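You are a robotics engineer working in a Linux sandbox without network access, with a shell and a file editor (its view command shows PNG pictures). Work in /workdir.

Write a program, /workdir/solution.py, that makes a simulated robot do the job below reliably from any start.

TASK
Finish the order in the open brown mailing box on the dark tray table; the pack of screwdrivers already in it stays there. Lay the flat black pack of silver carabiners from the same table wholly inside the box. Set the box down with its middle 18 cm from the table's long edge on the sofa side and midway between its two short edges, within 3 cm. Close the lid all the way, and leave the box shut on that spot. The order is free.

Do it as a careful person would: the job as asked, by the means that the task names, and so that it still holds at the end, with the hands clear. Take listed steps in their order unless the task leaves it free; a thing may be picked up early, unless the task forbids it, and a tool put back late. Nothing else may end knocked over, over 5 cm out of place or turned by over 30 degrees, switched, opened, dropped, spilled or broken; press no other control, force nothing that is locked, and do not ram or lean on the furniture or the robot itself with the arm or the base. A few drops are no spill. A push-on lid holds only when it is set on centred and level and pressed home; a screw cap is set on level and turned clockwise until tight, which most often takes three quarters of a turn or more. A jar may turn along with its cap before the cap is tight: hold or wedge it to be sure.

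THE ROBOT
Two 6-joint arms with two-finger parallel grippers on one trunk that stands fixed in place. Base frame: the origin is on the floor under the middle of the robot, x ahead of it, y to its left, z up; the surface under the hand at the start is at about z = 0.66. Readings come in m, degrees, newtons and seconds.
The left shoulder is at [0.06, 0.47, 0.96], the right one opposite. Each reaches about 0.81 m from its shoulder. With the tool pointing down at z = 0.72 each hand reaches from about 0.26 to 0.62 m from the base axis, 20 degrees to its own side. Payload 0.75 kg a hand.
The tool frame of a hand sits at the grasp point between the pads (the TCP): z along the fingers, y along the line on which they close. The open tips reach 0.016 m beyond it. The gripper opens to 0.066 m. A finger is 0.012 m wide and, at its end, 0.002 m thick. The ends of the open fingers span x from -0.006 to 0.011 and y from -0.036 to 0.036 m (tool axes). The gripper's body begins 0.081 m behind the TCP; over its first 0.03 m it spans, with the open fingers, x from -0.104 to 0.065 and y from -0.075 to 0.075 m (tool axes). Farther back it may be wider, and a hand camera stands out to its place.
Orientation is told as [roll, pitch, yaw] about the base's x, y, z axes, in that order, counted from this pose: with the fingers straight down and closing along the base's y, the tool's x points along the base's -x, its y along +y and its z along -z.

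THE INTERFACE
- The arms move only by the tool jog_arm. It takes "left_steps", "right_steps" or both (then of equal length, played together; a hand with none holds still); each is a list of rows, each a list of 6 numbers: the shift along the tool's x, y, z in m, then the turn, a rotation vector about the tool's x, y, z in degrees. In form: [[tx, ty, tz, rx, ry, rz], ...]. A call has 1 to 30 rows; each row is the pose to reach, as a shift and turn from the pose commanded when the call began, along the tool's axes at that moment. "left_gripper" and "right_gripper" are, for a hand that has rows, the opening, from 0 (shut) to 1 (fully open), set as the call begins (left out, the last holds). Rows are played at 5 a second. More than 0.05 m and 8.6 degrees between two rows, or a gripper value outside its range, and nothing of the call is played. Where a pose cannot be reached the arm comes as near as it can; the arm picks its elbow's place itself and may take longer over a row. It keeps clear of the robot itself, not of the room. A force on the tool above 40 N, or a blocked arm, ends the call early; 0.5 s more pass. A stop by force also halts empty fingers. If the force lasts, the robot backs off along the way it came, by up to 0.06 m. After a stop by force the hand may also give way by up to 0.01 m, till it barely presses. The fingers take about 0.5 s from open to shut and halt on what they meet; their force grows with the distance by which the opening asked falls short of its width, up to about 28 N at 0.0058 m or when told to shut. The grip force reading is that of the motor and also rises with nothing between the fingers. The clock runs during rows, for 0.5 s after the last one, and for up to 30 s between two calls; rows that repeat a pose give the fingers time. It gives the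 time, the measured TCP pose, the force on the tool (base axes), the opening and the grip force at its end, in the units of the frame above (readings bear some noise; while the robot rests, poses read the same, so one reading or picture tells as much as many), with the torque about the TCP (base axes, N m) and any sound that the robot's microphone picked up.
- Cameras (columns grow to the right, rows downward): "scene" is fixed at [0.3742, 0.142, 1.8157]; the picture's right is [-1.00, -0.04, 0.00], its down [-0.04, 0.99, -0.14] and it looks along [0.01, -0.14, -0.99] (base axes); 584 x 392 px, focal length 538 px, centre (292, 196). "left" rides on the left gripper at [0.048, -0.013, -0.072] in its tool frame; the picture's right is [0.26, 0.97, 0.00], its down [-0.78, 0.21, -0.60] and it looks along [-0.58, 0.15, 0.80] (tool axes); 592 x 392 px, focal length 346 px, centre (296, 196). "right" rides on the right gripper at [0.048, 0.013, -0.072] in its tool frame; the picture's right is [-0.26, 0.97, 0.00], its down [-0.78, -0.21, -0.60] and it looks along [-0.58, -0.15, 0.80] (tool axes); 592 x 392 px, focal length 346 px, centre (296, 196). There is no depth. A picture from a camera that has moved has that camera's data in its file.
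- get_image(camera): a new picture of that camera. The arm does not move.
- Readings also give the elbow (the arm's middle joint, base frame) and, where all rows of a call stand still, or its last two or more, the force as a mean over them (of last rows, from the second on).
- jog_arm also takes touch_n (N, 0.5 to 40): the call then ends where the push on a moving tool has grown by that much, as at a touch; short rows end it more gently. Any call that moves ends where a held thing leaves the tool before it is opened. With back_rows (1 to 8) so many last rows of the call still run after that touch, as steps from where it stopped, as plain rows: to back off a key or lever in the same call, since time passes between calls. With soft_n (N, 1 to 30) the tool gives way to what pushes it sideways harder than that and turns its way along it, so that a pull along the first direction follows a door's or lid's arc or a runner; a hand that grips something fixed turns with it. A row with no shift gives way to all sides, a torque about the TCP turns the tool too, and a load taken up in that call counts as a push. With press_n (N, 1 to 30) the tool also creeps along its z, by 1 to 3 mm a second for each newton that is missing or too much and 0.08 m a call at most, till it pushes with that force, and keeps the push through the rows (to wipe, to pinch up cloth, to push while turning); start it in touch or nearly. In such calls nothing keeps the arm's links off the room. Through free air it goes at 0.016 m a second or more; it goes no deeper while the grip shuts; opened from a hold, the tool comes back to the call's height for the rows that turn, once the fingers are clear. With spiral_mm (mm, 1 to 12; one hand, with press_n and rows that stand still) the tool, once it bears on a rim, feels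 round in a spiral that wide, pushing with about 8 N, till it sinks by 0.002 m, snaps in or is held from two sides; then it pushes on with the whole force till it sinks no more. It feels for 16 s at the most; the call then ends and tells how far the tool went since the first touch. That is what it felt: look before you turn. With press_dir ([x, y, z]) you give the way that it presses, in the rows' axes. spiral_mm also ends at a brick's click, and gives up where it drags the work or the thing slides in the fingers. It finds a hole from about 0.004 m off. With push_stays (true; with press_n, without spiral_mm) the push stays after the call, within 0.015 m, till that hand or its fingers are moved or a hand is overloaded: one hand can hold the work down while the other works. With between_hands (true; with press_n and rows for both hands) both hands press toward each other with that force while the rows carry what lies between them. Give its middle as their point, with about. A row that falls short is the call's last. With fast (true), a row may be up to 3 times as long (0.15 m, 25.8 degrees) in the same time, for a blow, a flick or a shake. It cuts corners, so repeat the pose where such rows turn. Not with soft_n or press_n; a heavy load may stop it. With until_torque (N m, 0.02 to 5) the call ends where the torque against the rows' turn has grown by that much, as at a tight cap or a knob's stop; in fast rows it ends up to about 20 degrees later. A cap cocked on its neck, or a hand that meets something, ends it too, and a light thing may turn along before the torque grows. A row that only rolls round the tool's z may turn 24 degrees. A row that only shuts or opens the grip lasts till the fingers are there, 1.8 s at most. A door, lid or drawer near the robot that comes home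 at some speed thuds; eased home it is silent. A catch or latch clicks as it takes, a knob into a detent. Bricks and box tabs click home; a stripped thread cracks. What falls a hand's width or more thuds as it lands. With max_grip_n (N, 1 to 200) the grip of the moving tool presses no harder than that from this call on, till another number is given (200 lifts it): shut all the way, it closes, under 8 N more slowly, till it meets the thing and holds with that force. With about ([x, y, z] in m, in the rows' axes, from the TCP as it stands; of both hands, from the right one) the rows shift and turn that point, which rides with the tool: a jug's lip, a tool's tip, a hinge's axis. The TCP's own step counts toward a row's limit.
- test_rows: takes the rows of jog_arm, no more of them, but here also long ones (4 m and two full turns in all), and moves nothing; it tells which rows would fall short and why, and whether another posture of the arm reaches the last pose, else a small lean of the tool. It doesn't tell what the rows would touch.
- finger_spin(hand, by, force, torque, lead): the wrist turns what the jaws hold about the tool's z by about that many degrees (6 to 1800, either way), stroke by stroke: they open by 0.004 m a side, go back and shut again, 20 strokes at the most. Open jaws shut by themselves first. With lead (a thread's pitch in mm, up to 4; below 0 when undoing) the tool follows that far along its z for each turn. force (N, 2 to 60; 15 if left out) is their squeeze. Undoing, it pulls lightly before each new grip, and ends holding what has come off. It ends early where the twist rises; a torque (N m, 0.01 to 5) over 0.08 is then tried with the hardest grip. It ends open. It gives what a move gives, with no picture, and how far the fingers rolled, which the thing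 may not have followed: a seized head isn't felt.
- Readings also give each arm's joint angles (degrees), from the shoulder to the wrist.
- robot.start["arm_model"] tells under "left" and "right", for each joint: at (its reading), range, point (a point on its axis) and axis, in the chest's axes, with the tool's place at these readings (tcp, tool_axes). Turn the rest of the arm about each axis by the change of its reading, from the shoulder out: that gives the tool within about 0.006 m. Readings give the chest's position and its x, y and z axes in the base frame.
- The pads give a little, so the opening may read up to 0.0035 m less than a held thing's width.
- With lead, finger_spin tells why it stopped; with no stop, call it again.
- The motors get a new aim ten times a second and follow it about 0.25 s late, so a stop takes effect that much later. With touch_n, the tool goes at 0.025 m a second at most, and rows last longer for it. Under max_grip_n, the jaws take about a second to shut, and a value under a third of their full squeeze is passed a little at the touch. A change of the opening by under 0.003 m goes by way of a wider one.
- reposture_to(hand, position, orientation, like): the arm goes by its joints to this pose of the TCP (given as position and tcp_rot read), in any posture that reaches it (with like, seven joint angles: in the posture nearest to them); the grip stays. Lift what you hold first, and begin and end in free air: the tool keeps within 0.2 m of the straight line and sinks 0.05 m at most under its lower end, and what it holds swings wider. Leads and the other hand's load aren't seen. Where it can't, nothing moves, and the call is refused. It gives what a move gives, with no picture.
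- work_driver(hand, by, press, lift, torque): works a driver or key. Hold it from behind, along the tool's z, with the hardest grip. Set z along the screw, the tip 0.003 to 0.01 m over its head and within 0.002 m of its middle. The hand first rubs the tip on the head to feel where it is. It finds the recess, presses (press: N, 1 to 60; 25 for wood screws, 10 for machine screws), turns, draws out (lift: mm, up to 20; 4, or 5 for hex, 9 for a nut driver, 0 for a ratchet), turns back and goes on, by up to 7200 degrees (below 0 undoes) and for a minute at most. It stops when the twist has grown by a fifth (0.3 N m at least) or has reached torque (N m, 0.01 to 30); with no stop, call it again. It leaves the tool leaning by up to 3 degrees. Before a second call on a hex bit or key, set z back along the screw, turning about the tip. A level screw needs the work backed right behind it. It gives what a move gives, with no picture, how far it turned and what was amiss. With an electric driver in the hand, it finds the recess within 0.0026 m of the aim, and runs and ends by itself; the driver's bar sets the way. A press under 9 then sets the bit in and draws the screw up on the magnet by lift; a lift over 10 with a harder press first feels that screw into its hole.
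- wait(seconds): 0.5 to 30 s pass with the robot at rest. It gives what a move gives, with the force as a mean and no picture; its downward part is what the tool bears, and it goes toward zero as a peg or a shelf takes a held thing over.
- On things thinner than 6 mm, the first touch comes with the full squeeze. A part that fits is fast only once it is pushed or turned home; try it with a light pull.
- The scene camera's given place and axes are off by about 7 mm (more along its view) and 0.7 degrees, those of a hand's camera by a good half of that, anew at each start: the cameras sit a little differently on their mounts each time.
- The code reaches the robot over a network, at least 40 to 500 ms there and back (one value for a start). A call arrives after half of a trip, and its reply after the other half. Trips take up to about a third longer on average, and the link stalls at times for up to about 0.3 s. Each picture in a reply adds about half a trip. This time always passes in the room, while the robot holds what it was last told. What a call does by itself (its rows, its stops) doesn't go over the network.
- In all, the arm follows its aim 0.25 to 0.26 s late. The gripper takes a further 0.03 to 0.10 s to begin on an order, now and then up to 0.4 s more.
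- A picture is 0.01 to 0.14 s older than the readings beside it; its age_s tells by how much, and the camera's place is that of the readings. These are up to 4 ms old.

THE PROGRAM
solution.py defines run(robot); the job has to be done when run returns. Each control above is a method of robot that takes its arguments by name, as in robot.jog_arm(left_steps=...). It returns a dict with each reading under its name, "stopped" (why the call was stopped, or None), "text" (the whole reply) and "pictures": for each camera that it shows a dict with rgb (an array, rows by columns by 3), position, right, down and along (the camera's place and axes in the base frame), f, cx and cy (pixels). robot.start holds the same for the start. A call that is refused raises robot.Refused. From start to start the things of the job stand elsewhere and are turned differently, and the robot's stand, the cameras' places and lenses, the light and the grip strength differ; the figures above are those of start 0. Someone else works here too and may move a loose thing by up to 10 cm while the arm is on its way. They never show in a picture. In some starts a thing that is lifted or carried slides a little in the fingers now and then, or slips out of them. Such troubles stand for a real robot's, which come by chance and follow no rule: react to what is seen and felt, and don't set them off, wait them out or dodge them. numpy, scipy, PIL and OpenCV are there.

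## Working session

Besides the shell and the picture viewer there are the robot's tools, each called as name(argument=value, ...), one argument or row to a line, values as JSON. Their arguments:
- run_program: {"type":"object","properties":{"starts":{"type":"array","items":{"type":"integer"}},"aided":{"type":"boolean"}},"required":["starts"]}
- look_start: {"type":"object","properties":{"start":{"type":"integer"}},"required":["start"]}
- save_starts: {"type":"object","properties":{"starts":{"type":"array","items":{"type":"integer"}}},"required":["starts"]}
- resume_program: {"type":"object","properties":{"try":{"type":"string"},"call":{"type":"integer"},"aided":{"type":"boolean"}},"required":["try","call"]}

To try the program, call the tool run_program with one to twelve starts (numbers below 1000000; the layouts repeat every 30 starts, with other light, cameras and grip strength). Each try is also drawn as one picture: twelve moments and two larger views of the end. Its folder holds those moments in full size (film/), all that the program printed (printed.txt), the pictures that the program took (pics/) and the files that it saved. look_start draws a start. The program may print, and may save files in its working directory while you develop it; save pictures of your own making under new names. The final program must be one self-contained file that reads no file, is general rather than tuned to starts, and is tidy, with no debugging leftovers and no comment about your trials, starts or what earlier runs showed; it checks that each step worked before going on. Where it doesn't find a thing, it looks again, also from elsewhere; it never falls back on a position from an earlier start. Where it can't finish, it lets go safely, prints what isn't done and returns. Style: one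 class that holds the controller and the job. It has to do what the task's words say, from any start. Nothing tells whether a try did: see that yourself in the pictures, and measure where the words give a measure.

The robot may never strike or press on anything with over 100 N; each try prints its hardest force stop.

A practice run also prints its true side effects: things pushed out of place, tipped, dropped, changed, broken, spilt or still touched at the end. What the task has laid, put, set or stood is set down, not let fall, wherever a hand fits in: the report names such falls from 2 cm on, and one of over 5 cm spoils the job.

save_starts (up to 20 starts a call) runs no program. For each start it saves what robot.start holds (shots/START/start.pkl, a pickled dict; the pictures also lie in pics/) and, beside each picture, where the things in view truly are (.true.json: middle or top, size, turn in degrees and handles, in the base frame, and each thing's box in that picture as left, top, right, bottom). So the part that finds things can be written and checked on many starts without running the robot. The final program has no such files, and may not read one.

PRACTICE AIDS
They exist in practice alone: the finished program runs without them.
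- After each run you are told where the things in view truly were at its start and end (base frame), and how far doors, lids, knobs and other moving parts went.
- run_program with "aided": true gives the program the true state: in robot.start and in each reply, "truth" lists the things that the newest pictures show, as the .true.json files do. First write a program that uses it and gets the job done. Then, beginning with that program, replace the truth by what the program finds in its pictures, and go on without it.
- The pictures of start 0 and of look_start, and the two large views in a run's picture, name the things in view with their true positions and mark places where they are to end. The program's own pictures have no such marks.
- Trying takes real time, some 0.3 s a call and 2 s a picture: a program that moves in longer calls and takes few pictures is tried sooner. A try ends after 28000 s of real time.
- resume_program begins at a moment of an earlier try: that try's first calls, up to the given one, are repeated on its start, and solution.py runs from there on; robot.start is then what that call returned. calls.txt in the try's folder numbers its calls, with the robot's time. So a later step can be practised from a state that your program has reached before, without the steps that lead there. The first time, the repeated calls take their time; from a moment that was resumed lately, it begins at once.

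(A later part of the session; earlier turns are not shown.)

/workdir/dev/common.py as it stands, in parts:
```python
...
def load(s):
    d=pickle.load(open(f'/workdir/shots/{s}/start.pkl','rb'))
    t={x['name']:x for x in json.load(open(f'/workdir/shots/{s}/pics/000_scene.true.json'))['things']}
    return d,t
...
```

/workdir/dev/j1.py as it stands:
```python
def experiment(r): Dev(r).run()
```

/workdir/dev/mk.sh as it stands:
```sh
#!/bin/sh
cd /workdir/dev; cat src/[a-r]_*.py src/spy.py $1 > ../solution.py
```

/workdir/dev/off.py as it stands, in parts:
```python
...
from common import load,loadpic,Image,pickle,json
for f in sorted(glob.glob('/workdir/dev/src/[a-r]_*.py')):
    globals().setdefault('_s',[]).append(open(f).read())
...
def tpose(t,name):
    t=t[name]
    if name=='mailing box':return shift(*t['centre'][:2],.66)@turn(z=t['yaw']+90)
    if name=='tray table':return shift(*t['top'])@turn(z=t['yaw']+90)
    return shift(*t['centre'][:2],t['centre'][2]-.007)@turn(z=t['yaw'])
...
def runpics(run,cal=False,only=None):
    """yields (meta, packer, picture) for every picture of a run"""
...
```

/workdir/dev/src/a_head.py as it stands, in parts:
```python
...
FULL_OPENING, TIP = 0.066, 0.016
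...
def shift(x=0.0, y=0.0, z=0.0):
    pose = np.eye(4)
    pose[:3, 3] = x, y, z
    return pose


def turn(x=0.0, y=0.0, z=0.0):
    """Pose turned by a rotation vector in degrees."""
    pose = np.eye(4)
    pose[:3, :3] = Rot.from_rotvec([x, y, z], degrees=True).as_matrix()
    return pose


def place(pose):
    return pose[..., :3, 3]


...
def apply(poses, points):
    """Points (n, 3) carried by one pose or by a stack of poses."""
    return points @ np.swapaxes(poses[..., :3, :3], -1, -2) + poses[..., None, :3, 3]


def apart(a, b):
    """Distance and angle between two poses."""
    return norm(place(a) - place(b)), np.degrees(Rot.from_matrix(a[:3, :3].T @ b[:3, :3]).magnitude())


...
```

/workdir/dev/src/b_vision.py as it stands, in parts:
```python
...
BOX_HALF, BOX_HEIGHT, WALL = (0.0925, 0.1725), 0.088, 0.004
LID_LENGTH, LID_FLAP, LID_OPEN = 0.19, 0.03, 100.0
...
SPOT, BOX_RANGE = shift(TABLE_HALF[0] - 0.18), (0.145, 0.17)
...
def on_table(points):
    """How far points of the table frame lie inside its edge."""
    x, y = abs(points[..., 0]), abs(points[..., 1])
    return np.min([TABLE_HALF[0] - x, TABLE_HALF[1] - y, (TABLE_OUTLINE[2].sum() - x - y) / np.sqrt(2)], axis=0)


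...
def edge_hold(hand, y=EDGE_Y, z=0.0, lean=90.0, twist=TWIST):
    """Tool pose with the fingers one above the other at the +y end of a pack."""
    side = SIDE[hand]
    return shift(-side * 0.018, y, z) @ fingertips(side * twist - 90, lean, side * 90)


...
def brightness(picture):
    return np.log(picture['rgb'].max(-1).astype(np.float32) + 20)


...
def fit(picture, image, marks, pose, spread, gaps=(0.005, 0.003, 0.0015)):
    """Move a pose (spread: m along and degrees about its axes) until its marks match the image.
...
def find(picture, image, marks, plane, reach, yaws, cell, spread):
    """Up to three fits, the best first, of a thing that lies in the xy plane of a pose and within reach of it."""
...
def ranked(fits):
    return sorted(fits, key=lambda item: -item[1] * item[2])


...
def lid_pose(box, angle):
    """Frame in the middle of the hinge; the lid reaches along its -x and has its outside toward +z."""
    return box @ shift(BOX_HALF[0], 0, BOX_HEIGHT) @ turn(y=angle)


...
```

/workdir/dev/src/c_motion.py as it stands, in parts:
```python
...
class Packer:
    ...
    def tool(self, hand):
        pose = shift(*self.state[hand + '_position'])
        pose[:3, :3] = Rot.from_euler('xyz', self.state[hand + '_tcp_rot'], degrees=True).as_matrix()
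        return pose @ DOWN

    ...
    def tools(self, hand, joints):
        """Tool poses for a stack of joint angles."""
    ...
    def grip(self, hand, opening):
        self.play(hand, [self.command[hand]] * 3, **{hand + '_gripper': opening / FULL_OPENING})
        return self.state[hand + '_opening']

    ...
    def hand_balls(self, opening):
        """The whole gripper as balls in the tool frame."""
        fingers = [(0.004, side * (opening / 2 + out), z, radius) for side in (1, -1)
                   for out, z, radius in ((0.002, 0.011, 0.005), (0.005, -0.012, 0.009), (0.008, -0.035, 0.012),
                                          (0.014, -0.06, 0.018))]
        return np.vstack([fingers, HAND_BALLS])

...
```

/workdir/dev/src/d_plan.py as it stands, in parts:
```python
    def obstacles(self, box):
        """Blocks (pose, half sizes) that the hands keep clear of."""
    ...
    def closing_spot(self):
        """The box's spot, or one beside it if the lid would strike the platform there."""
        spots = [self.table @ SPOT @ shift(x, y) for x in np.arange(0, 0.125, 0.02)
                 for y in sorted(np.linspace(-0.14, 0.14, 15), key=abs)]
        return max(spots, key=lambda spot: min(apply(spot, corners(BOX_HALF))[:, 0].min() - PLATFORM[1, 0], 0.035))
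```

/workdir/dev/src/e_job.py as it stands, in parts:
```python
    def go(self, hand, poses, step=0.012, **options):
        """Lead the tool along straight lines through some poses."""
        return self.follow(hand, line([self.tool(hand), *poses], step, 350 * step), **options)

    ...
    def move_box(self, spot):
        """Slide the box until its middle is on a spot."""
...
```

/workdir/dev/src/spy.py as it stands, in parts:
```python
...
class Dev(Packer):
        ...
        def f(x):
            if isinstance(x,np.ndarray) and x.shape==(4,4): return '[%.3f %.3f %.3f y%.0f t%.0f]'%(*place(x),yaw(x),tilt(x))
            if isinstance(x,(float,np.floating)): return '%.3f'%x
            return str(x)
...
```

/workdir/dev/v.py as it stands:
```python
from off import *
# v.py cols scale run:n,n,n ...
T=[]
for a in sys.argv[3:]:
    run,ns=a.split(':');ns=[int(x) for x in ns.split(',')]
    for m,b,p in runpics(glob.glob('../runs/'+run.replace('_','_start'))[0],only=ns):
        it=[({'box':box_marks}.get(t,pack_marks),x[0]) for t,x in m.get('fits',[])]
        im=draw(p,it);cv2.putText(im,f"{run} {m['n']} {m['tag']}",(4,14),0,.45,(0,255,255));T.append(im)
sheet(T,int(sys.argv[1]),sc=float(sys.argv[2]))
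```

run_program(
  starts=[11,14,16,18,20,22,23,24,25,27,29,43],
  aided=true,
)

```text
start 11: the program ran to its end; ended at 331 s after 145 calls; force stops 0; side effects: screwdriver pack tipped; mailer tipped; mailer was dropped, not set down; mailing box was let fall 30 cm into its place; picture: runs/024_start11/film.png
truly, at the start (base frame, m): carabiner pack middle [0.276, 0.165, 0.667], turned -132.0 degrees; mailing box middle [0.325, 0.407, 0.704], turned -45.0 degrees; tray table top [0.252, 0.323, 0.66], turned -45.0 degrees; mailing box lid middle [0.403, 0.485, 0.855], turned to 100.0 degrees (shut 0.0, open 100.0); tape measure card middle [0.548, -0.689, 0.806], turned -45.0 degrees; tape measure middle [0.514, -0.722, 0.822], turned -45.0 degrees; tape measure middle [0.656, -0.581, 0.822], turned -45.0 degrees; tape measure card middle [0.689, -0.548, 0.806], turned -45.0 degrees
truly, at the end (base frame, m): carabiner pack middle [0.315, 0.078, 0.667], turned -167.0 degrees; mailing box middle [0.438, 0.578, 0.572], turned -32.0 degrees; tray table top [0.252, 0.323, 0.66], turned -45.0 degrees; mailing box lid middle [0.379, 0.484, 0.682], turned to 70.3 degrees (shut 0.0, open 100.0); jar lid middle [0.375, -0.862, 1.008], turned -45.0 degrees; blue-cord bungee jar middle [0.375, -0.862, 0.907], turned -45.0 degrees; strapped blue-cord bungee bundle middle [0.375, -0.862, 0.894], turned 43.0 degrees; tape measure middle [0.514, -0.722, 0.822], turned -45.0 degrees
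truly, parts that move: mailing box lid turns from 0 (shut) to 100 (open) degrees: 100 at the start, 70.3 to 100 on the way, 70.3 at the end

start 14: the program ran to its end; ended at 245 s after 89 calls; force stops 0; side effects: none; picture: runs/024_start14/film.png
truly, at the start (base frame, m): carabiner pack middle [0.285, -0.047, 0.667], turned -176.0 degrees; mailing box middle [0.484, -0.066, 0.704], turned -90.0 degrees; tray table top [0.407, -0.05, 0.66], turned -90.0 degrees; mailing box lid middle [0.594, -0.066, 0.855], turned to 100.0 degrees (shut 0.0, open 100.0); screwdriver pack middle [0.482, -0.066, 0.678], turned 0.0 degrees
truly, at the end (base frame, m): mailing box middle [0.429, -0.054, 0.704], turned -94.0 degrees; mailing box lid middle [0.414, -0.053, 0.748], turned to -0.0 degrees (shut 0.0, open 100.0)
truly, parts that move: mailing box lid turns from 0 (shut) to 100 (open) degrees: 100 at the start, -0 to 100 on the way, -0 at the end

start 16: the program ran to its end; ended at 244 s after 93 calls; force stops 0; side effects: none; picture: runs/024_start16/film.png
truly, at the start (base frame, m): carabiner pack middle [0.307, -0.108, 0.667], turned -3.0 degrees; mailing box middle [0.529, 0.06, 0.704], turned -90.0 degrees; tray table top [0.407, 0.05, 0.66], turned -90.0 degrees; mailing box lid middle [0.639, 0.06, 0.855], turned to 100.0 degrees (shut 0.0, open 100.0); screwdriver pack middle [0.527, 0.06, 0.678], turned 0.0 degrees
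truly, at the end (base frame, m): carabiner pack middle [0.429, -0.014, 0.699], turned 3.0 degrees; mailing box middle [0.429, 0.046, 0.704], turned -87.0 degrees; tray table top [0.407, 0.05, 0.66], turned -90.0 degrees; mailing box lid middle [0.414, 0.045, 0.748], turned to -0.0 degrees (shut 0.0, open 100.0)
truly, parts that move: mailing box lid turns from 0 (shut) to 100 (open) degrees: 100 at the start, -0 to 100 on the way, -0 at the end

start 18: the program ran to its end; ended at 173 s after 65 calls; force stops 0; side effects: none; picture: runs/024_start18/film.png
truly, at the start (base frame, m): carabiner pack middle [0.334, -0.003, 0.667], turned -162.0 degrees; mailing box middle [0.577, 0.065, 0.704], turned -90.0 degrees; tray table top [0.457, 0.05, 0.66], turned -90.0 degrees; mailing box lid middle [0.687, 0.065, 0.855], turned to 100.0 degrees (shut 0.0, open 100.0)
truly, at the end (base frame, m): carabiner pack middle [0.573, 0.005, 0.702], turned 178.0 degrees; mailing box middle [0.574, -0.058, 0.704], turned -92.0 degrees; tray table top [0.457, 0.05, 0.66], turned -90.0 degrees; mailing box lid middle [0.684, -0.063, 0.855], turned to 100.0 degrees (shut 0.0, open 100.0)
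truly, parts that move: mailing box lid turns from 0 (shut) to 100 (open) degrees: 100 at the start, 100 to 100 on the way, 100 at the end

start 20: the program ran to its end; ended at 209 s after 79 calls; force stops 0; side effects: none; picture: runs/024_start20/film.png
truly, at the start (base frame, m): carabiner pack middle [0.28, -0.091, 0.667], turned 168.0 degrees; mailing box middle [0.507, -0.061, 0.704], turned -90.0 degrees; tray table top [0.407, -0.05, 0.66], turned -90.0 degrees; mailing box lid middle [0.617, -0.061, 0.855], turned to 100.0 degrees (shut 0.0, open 100.0)
truly, at the end (base frame, m): mailing box middle [0.432, -0.05, 0.704], turned -83.0 degrees; mailing box lid middle [0.418, -0.052, 0.748], turned to -0.0 degrees (shut 0.0, open 100.0)
truly, parts that move: mailing box lid turns from 0 (shut) to 100 (open) degrees: 100 at the start, -0 to 100 on the way, -0 at the end

start 22: the program ran to its end; ended at 303 s after 118 calls; force stops 0; side effects: none; picture: runs/024_start22/film.png
truly, at the start (base frame, m): carabiner pack middle [0.303, -0.116, 0.667], turned -106.0 degrees; mailing box middle [0.536, -0.038, 0.704], turned -90.0 degrees; tray table top [0.407, -0.05, 0.66], turned -90.0 degrees; mailing box lid middle [0.646, -0.038, 0.855], turned to 100.0 degrees (shut 0.0, open 100.0); screwdriver pack middle [0.534, -0.038, 0.678], turned 0.0 degrees
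truly, at the end (base frame, m): mailing box middle [0.43, -0.044, 0.704], turned -92.0 degrees; mailing box lid middle [0.415, -0.044, 0.748], turned to -0.0 degrees (shut 0.0, open 100.0)
truly, parts that move: mailing box lid turns from 0 (shut) to 100 (open) degrees: 100 at the start, -0 to 100 on the way, -0 at the end

start 23: the program ran to its end; ended at 456 s after 158 calls; force stops 0; side effects: none; picture: runs/024_start23/film.png
truly, at the start (base frame, m): carabiner pack middle [0.264, -0.093, 0.667], turned 179.0 degrees; mailing box middle [0.498, 0.012, 0.704], turned -90.0 degrees; tray table top [0.407, 0.0, 0.66], turned -90.0 degrees; mailing box lid middle [0.608, 0.012, 0.855], turned to 100.0 degrees (shut 0.0, open 100.0)
truly, at the end (base frame, m): carabiner pack middle [0.498, 0.069, 0.698], turned 180.0 degrees; mailing box middle [0.498, 0.012, 0.704], turned -90.0 degrees; tray table top [0.407, 0.0, 0.66], turned -90.0 degrees; mailing box lid middle [0.608, 0.012, 0.855], turned to 100.0 degrees (shut 0.0, open 100.0)
truly, parts that move: mailing box lid turns from 0 (shut) to 100 (open) degrees: 100 at the start, 100 to 100 on the way, 100 at the end

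start 24: the program ran to its end; ended at 420 s after 158 calls; force stops 0; side effects: none; picture: runs/024_start24/film.png
truly, at the start (base frame, m): carabiner pack middle [0.284, -0.096, 0.667], turned 86.0 degrees; mailing box middle [0.538, -0.02, 0.704], turned -90.0 degrees; tray table top [0.407, 0.0, 0.66], turned -90.0 degrees; mailing box lid middle [0.648, -0.02, 0.855], turned to 100.0 degrees (shut 0.0, open 100.0); screwdriver pack middle [0.536, -0.02, 0.678], turned 0.0 degrees
truly, at the end (base frame, m): carabiner pack middle [0.533, 0.041, 0.699], turned 180.0 degrees; mailing box middle [0.538, -0.02, 0.704], turned -90.0 degrees; tray table top [0.407, 0.0, 0.66], turned -90.0 degrees; mailing box lid middle [0.648, -0.02, 0.855], turned to 100.0 degrees (shut 0.0, open 100.0)
truly, parts that move: mailing box lid turns from 0 (shut) to 100 (open) degrees: 100 at the start, 100 to 100 on the way, 100 at the end

start 25: the program ran to its end; ended at 260 s after 93 calls; force stops 0; side effects: none; picture: runs/024_start25/film.png
truly, at the start (base frame, m): carabiner pack middle [0.273, -0.117, 0.667], turned 10.0 degrees; mailing box middle [0.496, 0.017, 0.704], turned -90.0 degrees; tray table top [0.407, 0.0, 0.66], turned -90.0 degrees; mailing box lid middle [0.606, 0.017, 0.855], turned to 100.0 degrees (shut 0.0, open 100.0); screwdriver pack middle [0.494, 0.017, 0.678], turned 0.0 degrees
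truly, at the end (base frame, m): carabiner pack middle [0.426, -0.061, 0.699], turned -1.0 degrees; mailing box middle [0.421, -0.001, 0.704], turned -91.0 degrees; mailing box lid middle [0.407, -0.001, 0.748], turned to -0.0 degrees (shut 0.0, open 100.0)
truly, parts that move: mailing box lid turns from 0 (shut) to 100 (open) degrees: 100 at the start, -0 to 100 on the way, -0 at the end

start 27: the program ran to its end; ended at 290 s after 104 calls; force stops 0; side effects: none; picture: runs/024_start27/film.png
truly, at the start (base frame, m): carabiner pack middle [0.34, -0.13, 0.667], turned 0.0 degrees; mailing box middle [0.529, -0.033, 0.704], turned -90.0 degrees; tray table top [0.457, -0.05, 0.66], turned -90.0 degrees; mailing box lid middle [0.639, -0.033, 0.855], turned to 100.0 degrees (shut 0.0, open 100.0)
truly, at the end (base frame, m): carabiner pack middle [0.477, -0.106, 0.699], turned -3.0 degrees; mailing box middle [0.48, -0.047, 0.704], turned -93.0 degrees; mailing box lid middle [0.465, -0.046, 0.748], turned to -0.0 degrees (shut 0.0, open 100.0)
truly, parts that move: mailing box lid turns from 0 (shut) to 100 (open) degrees: 100 at the start, -0 to 100 on the way, -0 at the end

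start 29: the program ran to its end; ended at 278 s after 100 calls; force stops 0; side effects: none; picture: runs/024_start29/film.png
truly, at the start (base frame, m): carabiner pack middle [0.294, -0.043, 0.667], turned 137.0 degrees; mailing box middle [0.541, -0.045, 0.704], turned -90.0 degrees; tray table top [0.407, -0.05, 0.66], turned -90.0 degrees; mailing box lid middle [0.651, -0.045, 0.855], turned to 100.0 degrees (shut 0.0, open 100.0)
truly, at the end (base frame, m): mailing box middle [0.427, -0.058, 0.704], turned -89.0 degrees; mailing box lid middle [0.412, -0.058, 0.748], turned to -0.0 degrees (shut 0.0, open 100.0)
truly, parts that move: mailing box lid turns from 0 (shut) to 100 (open) degrees: 100 at the start, -0 to 100 on the way, -0 at the end

start 43: the program ran to its end; ended at 332 s after 119 calls; force stops 0; side effects: none; picture: runs/024_start43/film.png
truly, at the start (base frame, m): carabiner pack middle [0.286, -0.18, 0.667], turned 7.0 degrees; mailing box middle [0.547, -0.032, 0.704], turned -90.0 degrees; tray table top [0.407, -0.05, 0.66], turned -90.0 degrees; mailing box lid middle [0.657, -0.032, 0.855], turned to 100.0 degrees (shut 0.0, open 100.0); screwdriver pack middle [0.545, -0.032, 0.678], turned 0.0 degrees
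truly, at the end (base frame, m): carabiner pack middle [0.421, -0.107, 0.699], turned 1.0 degrees; mailing box middle [0.423, -0.049, 0.704], turned -88.0 degrees; mailing box lid middle [0.408, -0.05, 0.748], turned to -0.0 degrees (shut 0.0, open 100.0)
truly, parts that move: mailing box lid turns from 0 (shut) to 100 (open) degrees: 100 at the start, -0 to 100 on the way, -0 at the end
```

```bash
cd /workdir/dev; python3 s.py 024
```

```text
11 drag9:l2 o5 lay24:l Xl+20 !31 thud lay35:l Yl-40 lay43:l Yl-40 lay51:l Yl-40 lay59:l Yl-40 lay67:l Yl-40 lay75:l Yl-40 lay83:l Yl-40 lay91:l Yl-40 lay99:l Yl-40 lay107:l Yl-40 lay115:l Yl-40 lay123:l Yl-40 lay131:l Yl-40 lay139:l Yl-40 <<Stopped: the pack would not go into the box. Not done: lay the carabiners in the box; close the lid; set the box on its spot; clear the hands.>> | b0.58 p0.56 s0.54
14 drag9:r1 o7 lay26:r o10 a a IN(8. 61. 30. y-180 t 11 7. 66.) Xr-63 Yr+18 lid p94 p89 | b0.74 p0.53 s0.48
16 drag9:l2 o8 lay30:l o20 a a IN(-4. -60. 32. y0 t 0 32. 45.) Xl-108 Yl-13 lid p92 p90 | b0.56 p0.43 s0.45
18 drag9:r1 o5 lay28:r Yl-120 lay39:r o18 a a drag65:r5346 <<Stopped: the carabiner pack is out of reach. Not done: lay the carabiners in the box; close the lid; set the box on its spot; clear the hands.>> | b0.39 p0.59 s0.52
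20 drag9:r1 o3 lay24:r o20 a a IN(1. 60. 30. y180 t 11 8. 67.) Xr-79 lid p98 p94 | b0.77 p0.48 s0.44
22 drag9:r1 o24 drag20:r2 o21 lay36:r lay43:r o36 a a IN(-5. 56. 32. y179 t 11 9. 69.) Xr-118 lid p92 p89 Xr-9 !103touch Xr-9 !113touch !114reach | b0.54 p0.53 s0.22
23 drag9:r1 drag22:r2 o10 lay38:r o17 a IN(0. 57. 31. y180 t 11 8. 68.) Xl-73 !63touch Xl-73 !73touch Xl-72 !83touch Xl-73 !93touch Xl-73 !103touch Xl-73 !113touch Xl-72 !123touch Xl-73 !133touch Xl-72 !143touch Xl-73 !153touch <<Stopped: the box would not go to its spot. Not done: close the lid; set the box on its spot; clear the hands.>> | b0.84 p0.45 s0.54
24 drag9:r1 drag21:r2 o6 lay38:r o21 a IN(-6. 65. 36. y180 t 15 5. 81.) Xr-111 !63touch Xr-111 !73touch Xr-111 !83touch Xr-111 !93touch Xr-111 !103touch Xr-111 !113touch Xr-111 !123touch Xr-111 !133touch Xr-111 !143touch Xr-111 !153touch <<Stopped: the box would not go to its spot. Not done: close the lid; set the box on its spot; clear the hands.>> | b0.77 p0.52 s0.19
25 drag9:l3 o10 lay26:l o16 a a IN(5. -60. 32. y0 t 0 32. 45.) Xl-76 Yl-15 lid p97 !87 thud p93 | b0.55 p0.58 s0.47
27 drag9:l3 drag23:l3 o11 lay41:l o11 a IN(0. -60. 32. y0 t 0 32. 45.) Xr-56 Yl-14 lid p95 p89 | b0.62 p0.45 s0.47
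29 drag9:r1 o15 lay27:r o24 a a IN(0. 57. 31. y-180 t 11 8. 68.) Xr-117 lid p93 p90 Yl-12 Yr+23 | b0.79 p0.46 s0.41
43 drag9:r4 drag21:l4 o15 lay42:l Xr-60 lay55:l o19 a a IN(-4. -58. 32. y-1 t 0 32. 45.) Xr-68 Yr-22 lid p95 p92 | b0.65 p0.62 s0.11
```

```bash
cd /workdir/runs; f(){ grep -v '^$' $1/printed.txt | grep -v repost | awk -v a=$2 -v b=$3 '{n=$1; if(n=="*"||n=="TEXT"||n=="TRUE")n=$2; sub("#","",n); if(n+0>=a&&n+0<=b)print}' | cut -c1-135; }; declare -f f > /workdir/dev/f.sh; echo 11; f 024_start11 24 35; echo 23; f 024_start23 60 64; echo 24; f 024_start24 60 64; echo 22; f 024_start22 99 104;  f 024_start22 36 40; echo 18; f 024_start18 55 65
```

```text
11
* 24 pack [0.322 0.087 0.660 y-167 t0] 0.565 1.000 ERR [7. 9. 0.] yaw 0.4
* 24 step right [-0.125 -0.226 0.000 y147 t0] [-0.126 -0.220 0.000 y148 t0] -0.025 
* 24 lay 1.998 left (0.02, np.float64(-0.12)) 
* 24 shove 1.464 left 0 0.020 
  #26 t59 left to [0.362 0.443 0.798] err mm [ 2.8 -2.7  1.6] 0.8 deg F [1.6, -1.0, 6.4] op 0.0659 
* 27 box [0.329 0.414 0.660 y45 t0] 0.758 0.632 ERR [4. 7. 0.] yaw -0.4
  #28 t63 left to [0.362 0.443 0.738] err mm [ 0.3 -1.1 -0.1] 0.5 deg F [-4.3, 1.3, 6.8] op 0.0659 
  #29 t65 left to [0.397 0.478 0.738] err mm [ 0.5 -1.6 -0.7] 0.7 deg F [-8.6, 0.3, 7.0] op 0.0659 
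  #30 t68 left to [0.389 0.468 0.798] err mm [-0.8 -0.3 -1. ] 0.2 deg F [1.7, 0.3, -13.4] op 0.0659 
  TEXT 31 ['heard: thud']
  #31 t72 left to [0.24 0.5  1.1 ] err mm [-1.7 -1.5  0.7] 0.6 deg F [3.5, -0.7, -6.5] op 0.0659 
* 33 box [0.407 0.481 0.660 y58 t0] 0.577 1.000 ERR [-31. -97.   0.] yaw -0.4
* 34 box [0.407 0.481 0.660 y58 t0] 0.581 1.000 ERR [-31. -97.   0.] yaw -0.3
* 35 pack [0.322 0.087 0.660 y-167 t0] 0.566 1.000 ERR [7. 9. 0.] yaw 0.4
* 35 step right [-0.125 -0.226 0.000 y147 t0] [-0.126 -0.220 0.000 y148 t0] -0.025 
* 35 lay 0.811 left (0, np.float64(-0.04)) 
* 35 shove 0.036 left 1 -0.040 
23
  #61 t181 left to [0.458 0.013 0.799] err mm [-2.5  1.4 -5.9] 0.8 deg F [-14.7, 22.1, 4.4] op 0.066 
* 62 box [0.503 0.013 0.660 y-1 t0] 0.842 0.658 ERR [5. 1. 0.] yaw -1.2
  TEXT 63 ["stopped in row 8 (left hand): the force on the tool changed by as much as was asked; the commanded pose now lies on the row
  #63 t185 left to [0.458 0.013 0.739] err mm [-4.8  5.5 11.7] 1.7 deg F [10.9, -16.4, -3.5] op 0.066 STOP
  #64 t188 left to [0.465 0.018 0.811] err mm [ 1.3 -1.1 11. ] 1.0 deg F [5.3, -6.3, -5.9] op 0.066 
24
  #61 t173 right to [ 0.494 -0.032  0.799] err mm [-3.7  2.3 -0.1] 1.0 deg F [-14.5, -19.2, 4.1] op 0.066 
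* 62 box [0.539 -0.031 0.660 y0 t0] 0.773 0.692 ERR [  1. -11.   0.] yaw 0.2
  TEXT 63 ["stopped in row 14 (right hand): the force on the tool changed by as much as was asked; the commanded pose now lies on the r
  #63 t178 right to [ 0.494 -0.032  0.739] err mm [-2.5  0.1  0.4] 1.1 deg F [-12.8, -13.9, 0.9] op 0.066 STOP
  #64 t181 right to [ 0.504 -0.032  0.8  ] err mm [ 4.2  1.9 16.1] 1.5 deg F [-0.5, -1.5, -9.7] op 0.066 
22
  #101 t268 right to [ 0.577 -0.058  0.783] err mm [ 0.5  0.4 -2.7] 0.8 deg F [-23.2, -23.8, 3.6] op 0.0659 
* 102 box [0.431 -0.056 0.660 y-2 t0] 0.767 0.592 ERR [  1. -12.   0.] yaw -0.4
  TEXT 103 ["stopped in row 6 (right hand): the force on the tool changed by as much as was asked; the commanded pose now lies on the r
  #103 t272 right to [ 0.577 -0.058  0.723] err mm [-5.7 -5.4 21.4] 2.7 deg F [-3.7, -4.2, -1.2] op 0.0659 STOP
  #104 t273 right to [ 0.583 -0.064  0.805] err mm [ 3.9  4.9 26. ] 2.6 deg F [-2.5, -3.0, -8.5] op 0.0659 
* 36 pack [0.320 -0.342 0.660 y-163 t0] 0.603 0.993 ERR [  4. -21.   0.] yaw 0.5
* 36 step right [-0.110 -0.257 0.000 y-168 t0] [-0.086 -0.273 0.000 y-163 t0] -0.043 
* 36 lay 0.060 right (0, np.float64(0.0)) 
  #38 t92 right to [ 0.348 -0.482  0.77 ] err mm [-0.7 -1.   0.5] 0.7 deg F [-10.7, 3.9, 8.1] op 0.066 
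* 39 sight [0.300 -0.307 0.634 y-170 t11] 0.219 0.509 right ERR [-58.  -9. -32.] yaw -7.4
  #40 t100 right to [ 0.24 -0.5   1.1 ] err mm [-0.3 -0.3  1.4] 0.7 deg F [1.9, -2.9, -8.2] op 0.066 
18
TRUE 55 open pack in box [-4. 65. 42.] y179 t 21 [ 4. 94.] box [ 0.574 -0.058] -2 lid 100.0
  #56 t152 right to [ 0.535 -0.122  0.73 ] err mm [-0.4  0.8  3.5] 0.4 deg F [17.3, 10.3, -10.9] op 0.066 
  #57 t155 right to [ 0.534 -0.131  0.819] err mm [-0.6  2.3  5.4] 0.6 deg F [16.1, 10.8, -7.0] op 0.066 
  #58 t160 right to [ 0.24 -0.5   1.1 ] err mm [ 0.2 -1.3 -1.4] 0.6 deg F [10.4, 0.1, 7.7] op 0.066 
* 60 box [0.574 -0.062 0.660 y-3 t0] 0.393 1.000 ERR [-0. -4.  0.] yaw -0.7
* 61 box [0.574 -0.063 0.660 y-3 t0] 0.394 1.000 ERR [-0. -5.  0.] yaw -0.8
  #62 t168 right to [ 0.24 -0.17  1.1 ] err mm [0.4 1.5 4.2] 1.1 deg F [-9.0, -15.0, -12.2] op 0.066 
* 64 box [0.574 -0.075 0.660 y-4 t0] 0.446 0.897 ERR [ -0. -17.   0.] yaw -1.9
* 65 pack [0.568 -0.003 0.713 y177 t11] 0.591 1.000 ERR [-5. -8. 18.] yaw -0.6
* 65 drag 5345.924 right [0.005 0.015 0.016 y90 t180] 13 13 
```

View /workdir/runs/024_start11/film.png

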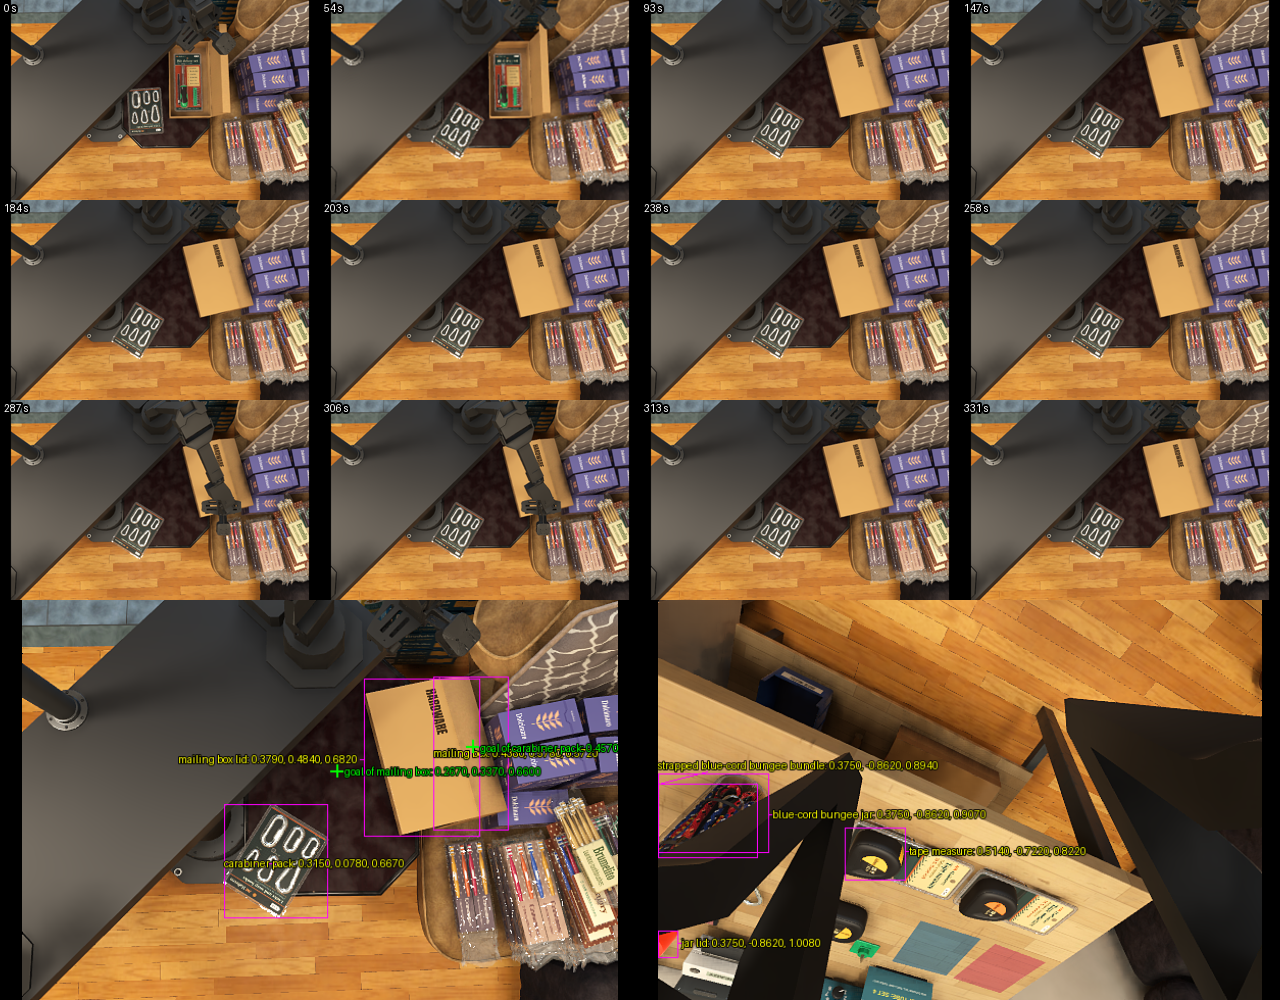

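```bash
cd /workdir/dev; cat > /tmp/a.py <<'E'
import sys;sys.path.insert(0,'/workdir/dev')
from off import *
log,P=pickle.load(open('../runs/024_start11/log.pkl','rb'))
d,t=load(11);b=Packer(types.SimpleNamespace(start=d));B=tpose(t,'mailing box')@shift(.028)
for h,j4,path,r,a,k in log:
    T=b.tools(h,path)
    if norm(place(b.tools(h,j4[:1])[0])-[.388,.468,.797])<.01:
        for p in T:
            balls=b.hand_balls(.066);o=[]
            for pose,half in b.obstacles(B)[1:3]:
                be=abs(apply(inv(pose)@p,balls[:,:3]))-half;di=norm(np.maximum(be,0),axis=-1)+np.minimum(be.max(-1),0)-balls[:,3];o+=[round(di.min()*1000),balls[di.argmin(),:3]]
            print(place(inv(B)@p),(inv(B)@p)[:3,0].round(1),*o)
        break
E
python3 /tmp/a.py; python3 v.py 2 1 024_11:27 024_18:60 024_22:39 024_24:62
```

```text
[ 0.066 -0.004  0.163] [-0.9 -0.  -0.5] 19 [-0.082  0.    -0.112] -7 [-0.082  0.    -0.112]
[ 0.068 -0.004  0.189] [-0.8 -0.  -0.5] 28 [ 0.004 -0.035  0.011] 14 [-0.082  0.    -0.112]
[ 0.065 -0.003  0.214] [-0.9 -0.  -0.5] 34 [ 0.004 -0.035  0.011] 37 [-0.082  0.    -0.112]
[ 0.06  -0.002  0.237] [-0.9 -0.  -0.5] 44 [ 0.004 -0.035  0.011] 45 [ 0.004 -0.041 -0.035]
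[0.066 0.011 0.253] [-0.9  0.  -0.5] 41 [ 0.004 -0.035  0.011] 32 [ 0.004  0.038 -0.012]
[0.07  0.023 0.27 ] [-0.9  0.1 -0.5] 40 [ 0.004 -0.035  0.011] 22 [0.004 0.035 0.011]
[0.072 0.036 0.285] [-0.9  0.1 -0.4] 42 [0.004 0.035 0.011] 16 [0.004 0.035 0.011]
[0.07  0.048 0.301] [-0.9  0.1 -0.4] 47 [0.004 0.035 0.011] 21 [0.004 0.035 0.011]
[0.067 0.06  0.316] [-0.9  0.2 -0.3] 57 [ 0.004 -0.035  0.011] 31 [ 0.004 -0.035  0.011]
[0.061 0.071 0.331] [-0.9  0.2 -0.3] 70 [0.004 0.035 0.011] 45 [ 0.004 -0.035  0.011]
[0.054 0.081 0.347] [-0.9  0.3 -0.2] 85 [0.004 0.035 0.011] 62 [ 0.004 -0.035  0.011]
[0.045 0.09  0.362] [-0.9  0.3 -0.2] 101 [0.004 0.035 0.011] 80 [0.004 0.035 0.011]
[0.034 0.098 0.377] [-0.9  0.4 -0.1] 118 [0.004 0.035 0.011] 97 [0.004 0.035 0.011]
[0.022 0.106 0.393] [-0.9  0.5 -0.1] 135 [0.004 0.035 0.011] 114 [0.004 0.035 0.011]
[0.008 0.113 0.408] [-0.8  0.5 -0. ] 153 [0.004 0.035 0.011] 132 [0.004 0.035 0.011]
[-0.006  0.12   0.424] [-0.8  0.6 -0. ] 172 [0.004 0.035 0.011] 150 [0.004 0.035 0.011]
[-0.022  0.126  0.44 ] [-0.7  0.7 -0. ] 191 [0.004 0.035 0.011] 169 [0.004 0.035 0.011]
[-0.022  0.126  0.44 ] [-0.7  0.7 -0. ] 191 [0.004 0.035 0.011] 169 [0.004 0.035 0.011]
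```

View /tmp/m.png

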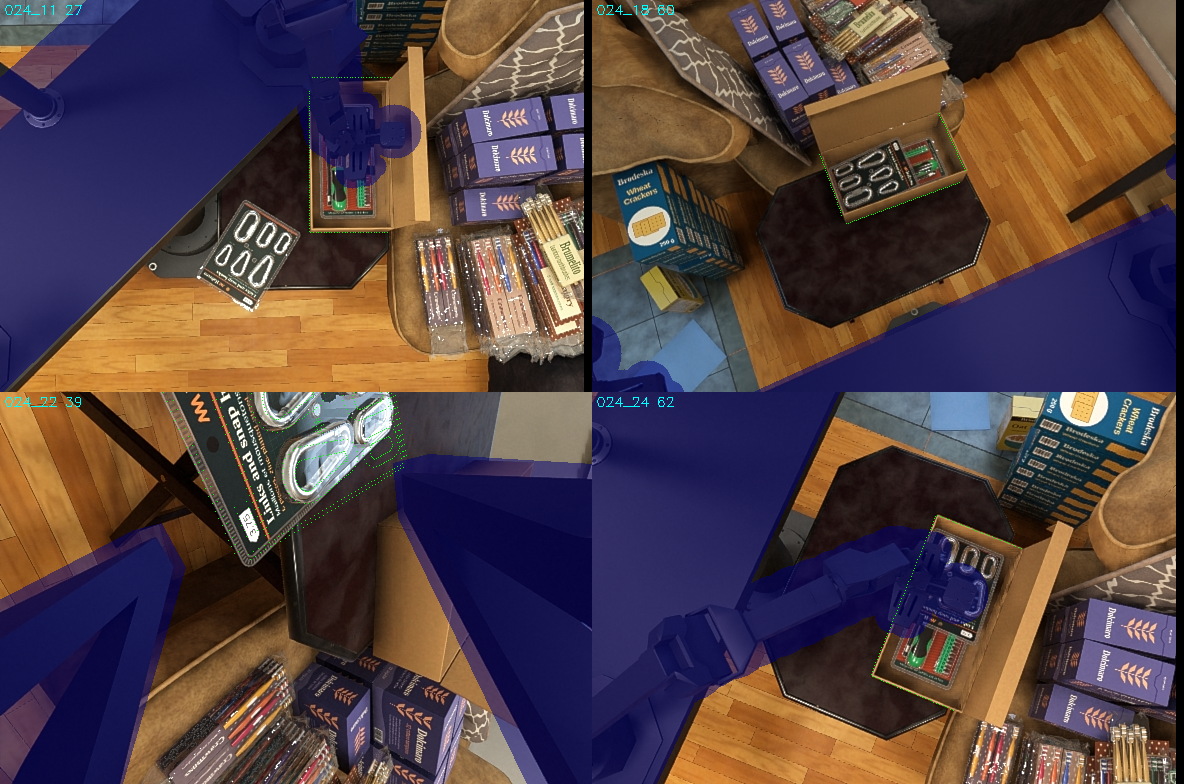

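```bash
cd /workdir/dev; cat > sub.py <<'E'
def sub(p,a,b):
    p='/workdir/dev/src/'+{'a':'a_head','b':'b_vision','c':'c_motion','d':'d_plan','e':'e_job','s':'spy'}[p]+'.py'
    s=open(p).read();assert s.count(a)==1,(p,a,s.count(a));open(p,'w').write(s.replace(a,b))
E
python3 - <<'E'
from sub import sub
sub('d','''        lid = lid_pose(box, LID_OPEN)
        return blocks + [(lid @ shift(-LID_LENGTH / 2), (LID_LENGTH / 2, y, WALL)),
                         (lid @ shift(-LID_LENGTH, 0, -LID_FLAP / 2), (WALL, y, LID_FLAP / 2)),
''','''        lid = (LID_FLAP / 2 + WALL, y, LID_LENGTH / 2 + WALL)
        return blocks + [(box @ shift(x + LID_FLAP / 2, 0, BOX_HEIGHT + LID_LENGTH / 2), lid),
''')
sub('d','"""Blocks (pose, half sizes) that the hands keep clear of."""','"""Blocks (pose, half sizes) that the hands keep clear of. The lid\'s takes in the space under its flap."""')
sub('d',"[(BOX_HALF[axis] - WALL, 0.025)] * self.lid_open","[(BOX_HALF[axis] - WALL, 0.025)] * int(self.lid_open and (axis or distance < 0))")
sub('d',"step @ self.box, FULL_OPENING).sum()","step @ self.box, spare=0.005).sum()")
sub('e',"axis = np.flatnonzero(move)[0]","axis = np.abs(move).argmax()")
sub('e',"if score < 0.42 or share < 0.3:","if score < 0.33 or share < 0.3 or on_table(place(inv(self.table) @ pose)) < 0.01:")
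sub('e',"np.add(BOX_HALF, 0.008)).all() and outline[:, 2].max() < BOX_HEIGHT","np.add(BOX_HALF, 0.012)).all() and outline[:, 2].max() < BOX_HEIGHT + WALL")
sub('e',"self.go(hand, [start], 0.005, touch_n=25)","self.go(hand, [start], 0.005) and self.tool(hand)[2, 3] < start[2, 3] + 0.014")
sub('e',"0.005, free=False, touch_n=12)","0.005, free=False)")
sub('e',"0.005, free=False, touch_n=25)","0.004, free=False)")
sub('e',"""    def move_box(self, spot):""","""    def move_box(self, spot, accuracy):""")
sub('e',"np.linspace(0.011, 0.022, 10)","np.linspace(accuracy, 0.023, 10)")
sub('e',"self.move_box(self.closing_spot())","self.move_box(self.closing_spot(), 0.012)")
sub('e',"self.move_box(self.table @ SPOT)","self.move_box(self.table @ SPOT, 0.018)")
E
python3 p1.py | cut -d'|' -f1,5- | grep 'sh \|lay [1-9]' | cut -c1-200
cat > w1.py <<'E'
from off import *
S=[]
for r in sorted(glob.glob('../runs/02[34]_*')):
  for m,b,p in runpics(r,only=lambda m:m['cam']!='scene' and m.get('fits') and m['fits'][0][0]=='sight' and m['state'][m['cam']+'_opening']>.06):
    S.append((r[8:],m,p))
rng=np.random.default_rng(1);sp=(0.005, 0.005, 0.006, 2.5, 2.5, 2.5)
def A(p,e):
    im=brightness(p);f=[fit(p,im,pack_marks,e,sp,(.004,.002,.001))]
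    if f[0][1]<.42:f+=find(p,im,pack_marks,e,.05,range(-20,21,4),.002,sp)
    return ranked(f)[0]
def B(p,e):
    im=brightness(p);f=[fit(p,im,pack_marks,e,sp,(.004,.002,.001))]
    for z in(0,.012,-.012,.024,-.024):
        if ranked(f)[0][1]>.42:break
        f+=find(p,im,pack_marks,e@shift(z=z),.06,range(-20,21,4),.002,sp)
        f.append(fit(p,im,pack_marks,ranked(f)[0][0],sp,(.004,.002,.001)))
    return ranked(f)[0]
R=[]
for r,m,p in S:
    ref=B(p,m['pack']);o=[]
    for k in range(2):
        e=shift(*rng.normal(0,[.008,.012,.008]))@m['pack']@turn(*rng.normal(0,2,3))
        for g in(A,B):
            t=time.process_time();x=g(p,e);h=edge_hold(m['cam']);o.append((apart(x[0]@h,ref[0]@h)[0]*1000,x[1],time.process_time()-t))
    R.append(o)
    if max(x[0] for x in o)>6:print(r,'%.2f'%ref[1],np.round(o,2).tolist())
R=np.array(R).reshape(-1,2,3);print(len(R),(R[...,0]>6).sum(0),R[...,2].mean(0))
E
python3 w1.py
```

```text
5 left 0 | drag 1.0 l x5 90/0 14/14 | pick 0.5 | lay 1.0 [0.   0.12] | sh 0.6
8 left -12 | lay 0.8 [-0.06  0.  ] | sh 0.3
11 right 147 | lay 10689.8 [0. 0.] | other 4.4 [ 0.02 -0.12] | sh 22.4 | sh 1.0 | meet [0.337 0.125 0.86 ] 180 0.0
12 right 180 | lay 1.7 [-0.04 -0.16] | sh 0.1 | sh 0.1
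13 left -12 | drag 1.0 l x5 -90/0 12/12 | pick 0.5 | lay 0.8 [-0.06  0.  ] | sh 0.6
18 right -168 | lay 1.1 [ 0.   -0.14] | sh 1.0
023_start9 0.51 [[0.13, 0.51, 1.1], [0.13, 0.51, 1.09], [11.45, 0.43, 4.38], [0.18, 0.51, 5.65]]
024_start22 0.45 [[6.42, 0.41, 4.55], [6.42, 0.41, 23.71], [51.11, 0.16, 4.52], [0.36, 0.45, 14.59]]
024_start22 0.41 [[0.73, 0.41, 4.01], [5.79, 0.44, 9.07], [6.78, 0.45, 3.72], [6.78, 0.45, 4.93]]
024_start29 0.42 [[6.38, 0.37, 3.67], [0.42, 0.42, 15.25], [7.32, 0.37, 3.95], [0.08, 0.42, 14.66]]
024_start43 0.51 [[0.14, 0.51, 3.04], [0.05, 0.51, 4.46], [70.04, 0.19, 3.89], [0.15, 0.51, 8.28]]
50 [7 2] [2.845 5.22 ]
```

```bash
cd /workdir/dev; python3 - <<'E'
from sub import sub
sub('e','''        fits = [fit(picture, image, pack_marks, expected, spread, (0.004, 0.002, 0.001))]
        if fits[0][1] < 0.42:
            fits += find(picture, image, pack_marks, expected, 0.05, range(-20, 21, 4), 0.002, spread)
        pose, score, share = ranked(fits)[0]
''','''        guesses = (find(picture, image, pack_marks, expected @ shift(z=z), 0.06, range(-20, 21, 4), 0.002, spread)[0][0]
                   for z in (0, 0.012, -0.012))
        fits = []
        for guess in chain([expected], guesses):
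            fits.append(fit(picture, image, pack_marks, guess, spread, (0.004, 0.002, 0.001)))
            if fits[-1][1] > 0.44:
                break
        pose, score, share = ranked(fits)[0]
''')
sub('a','import product','import chain, product')
E
./mk.sh j1.py
```

```text
(no output)
```

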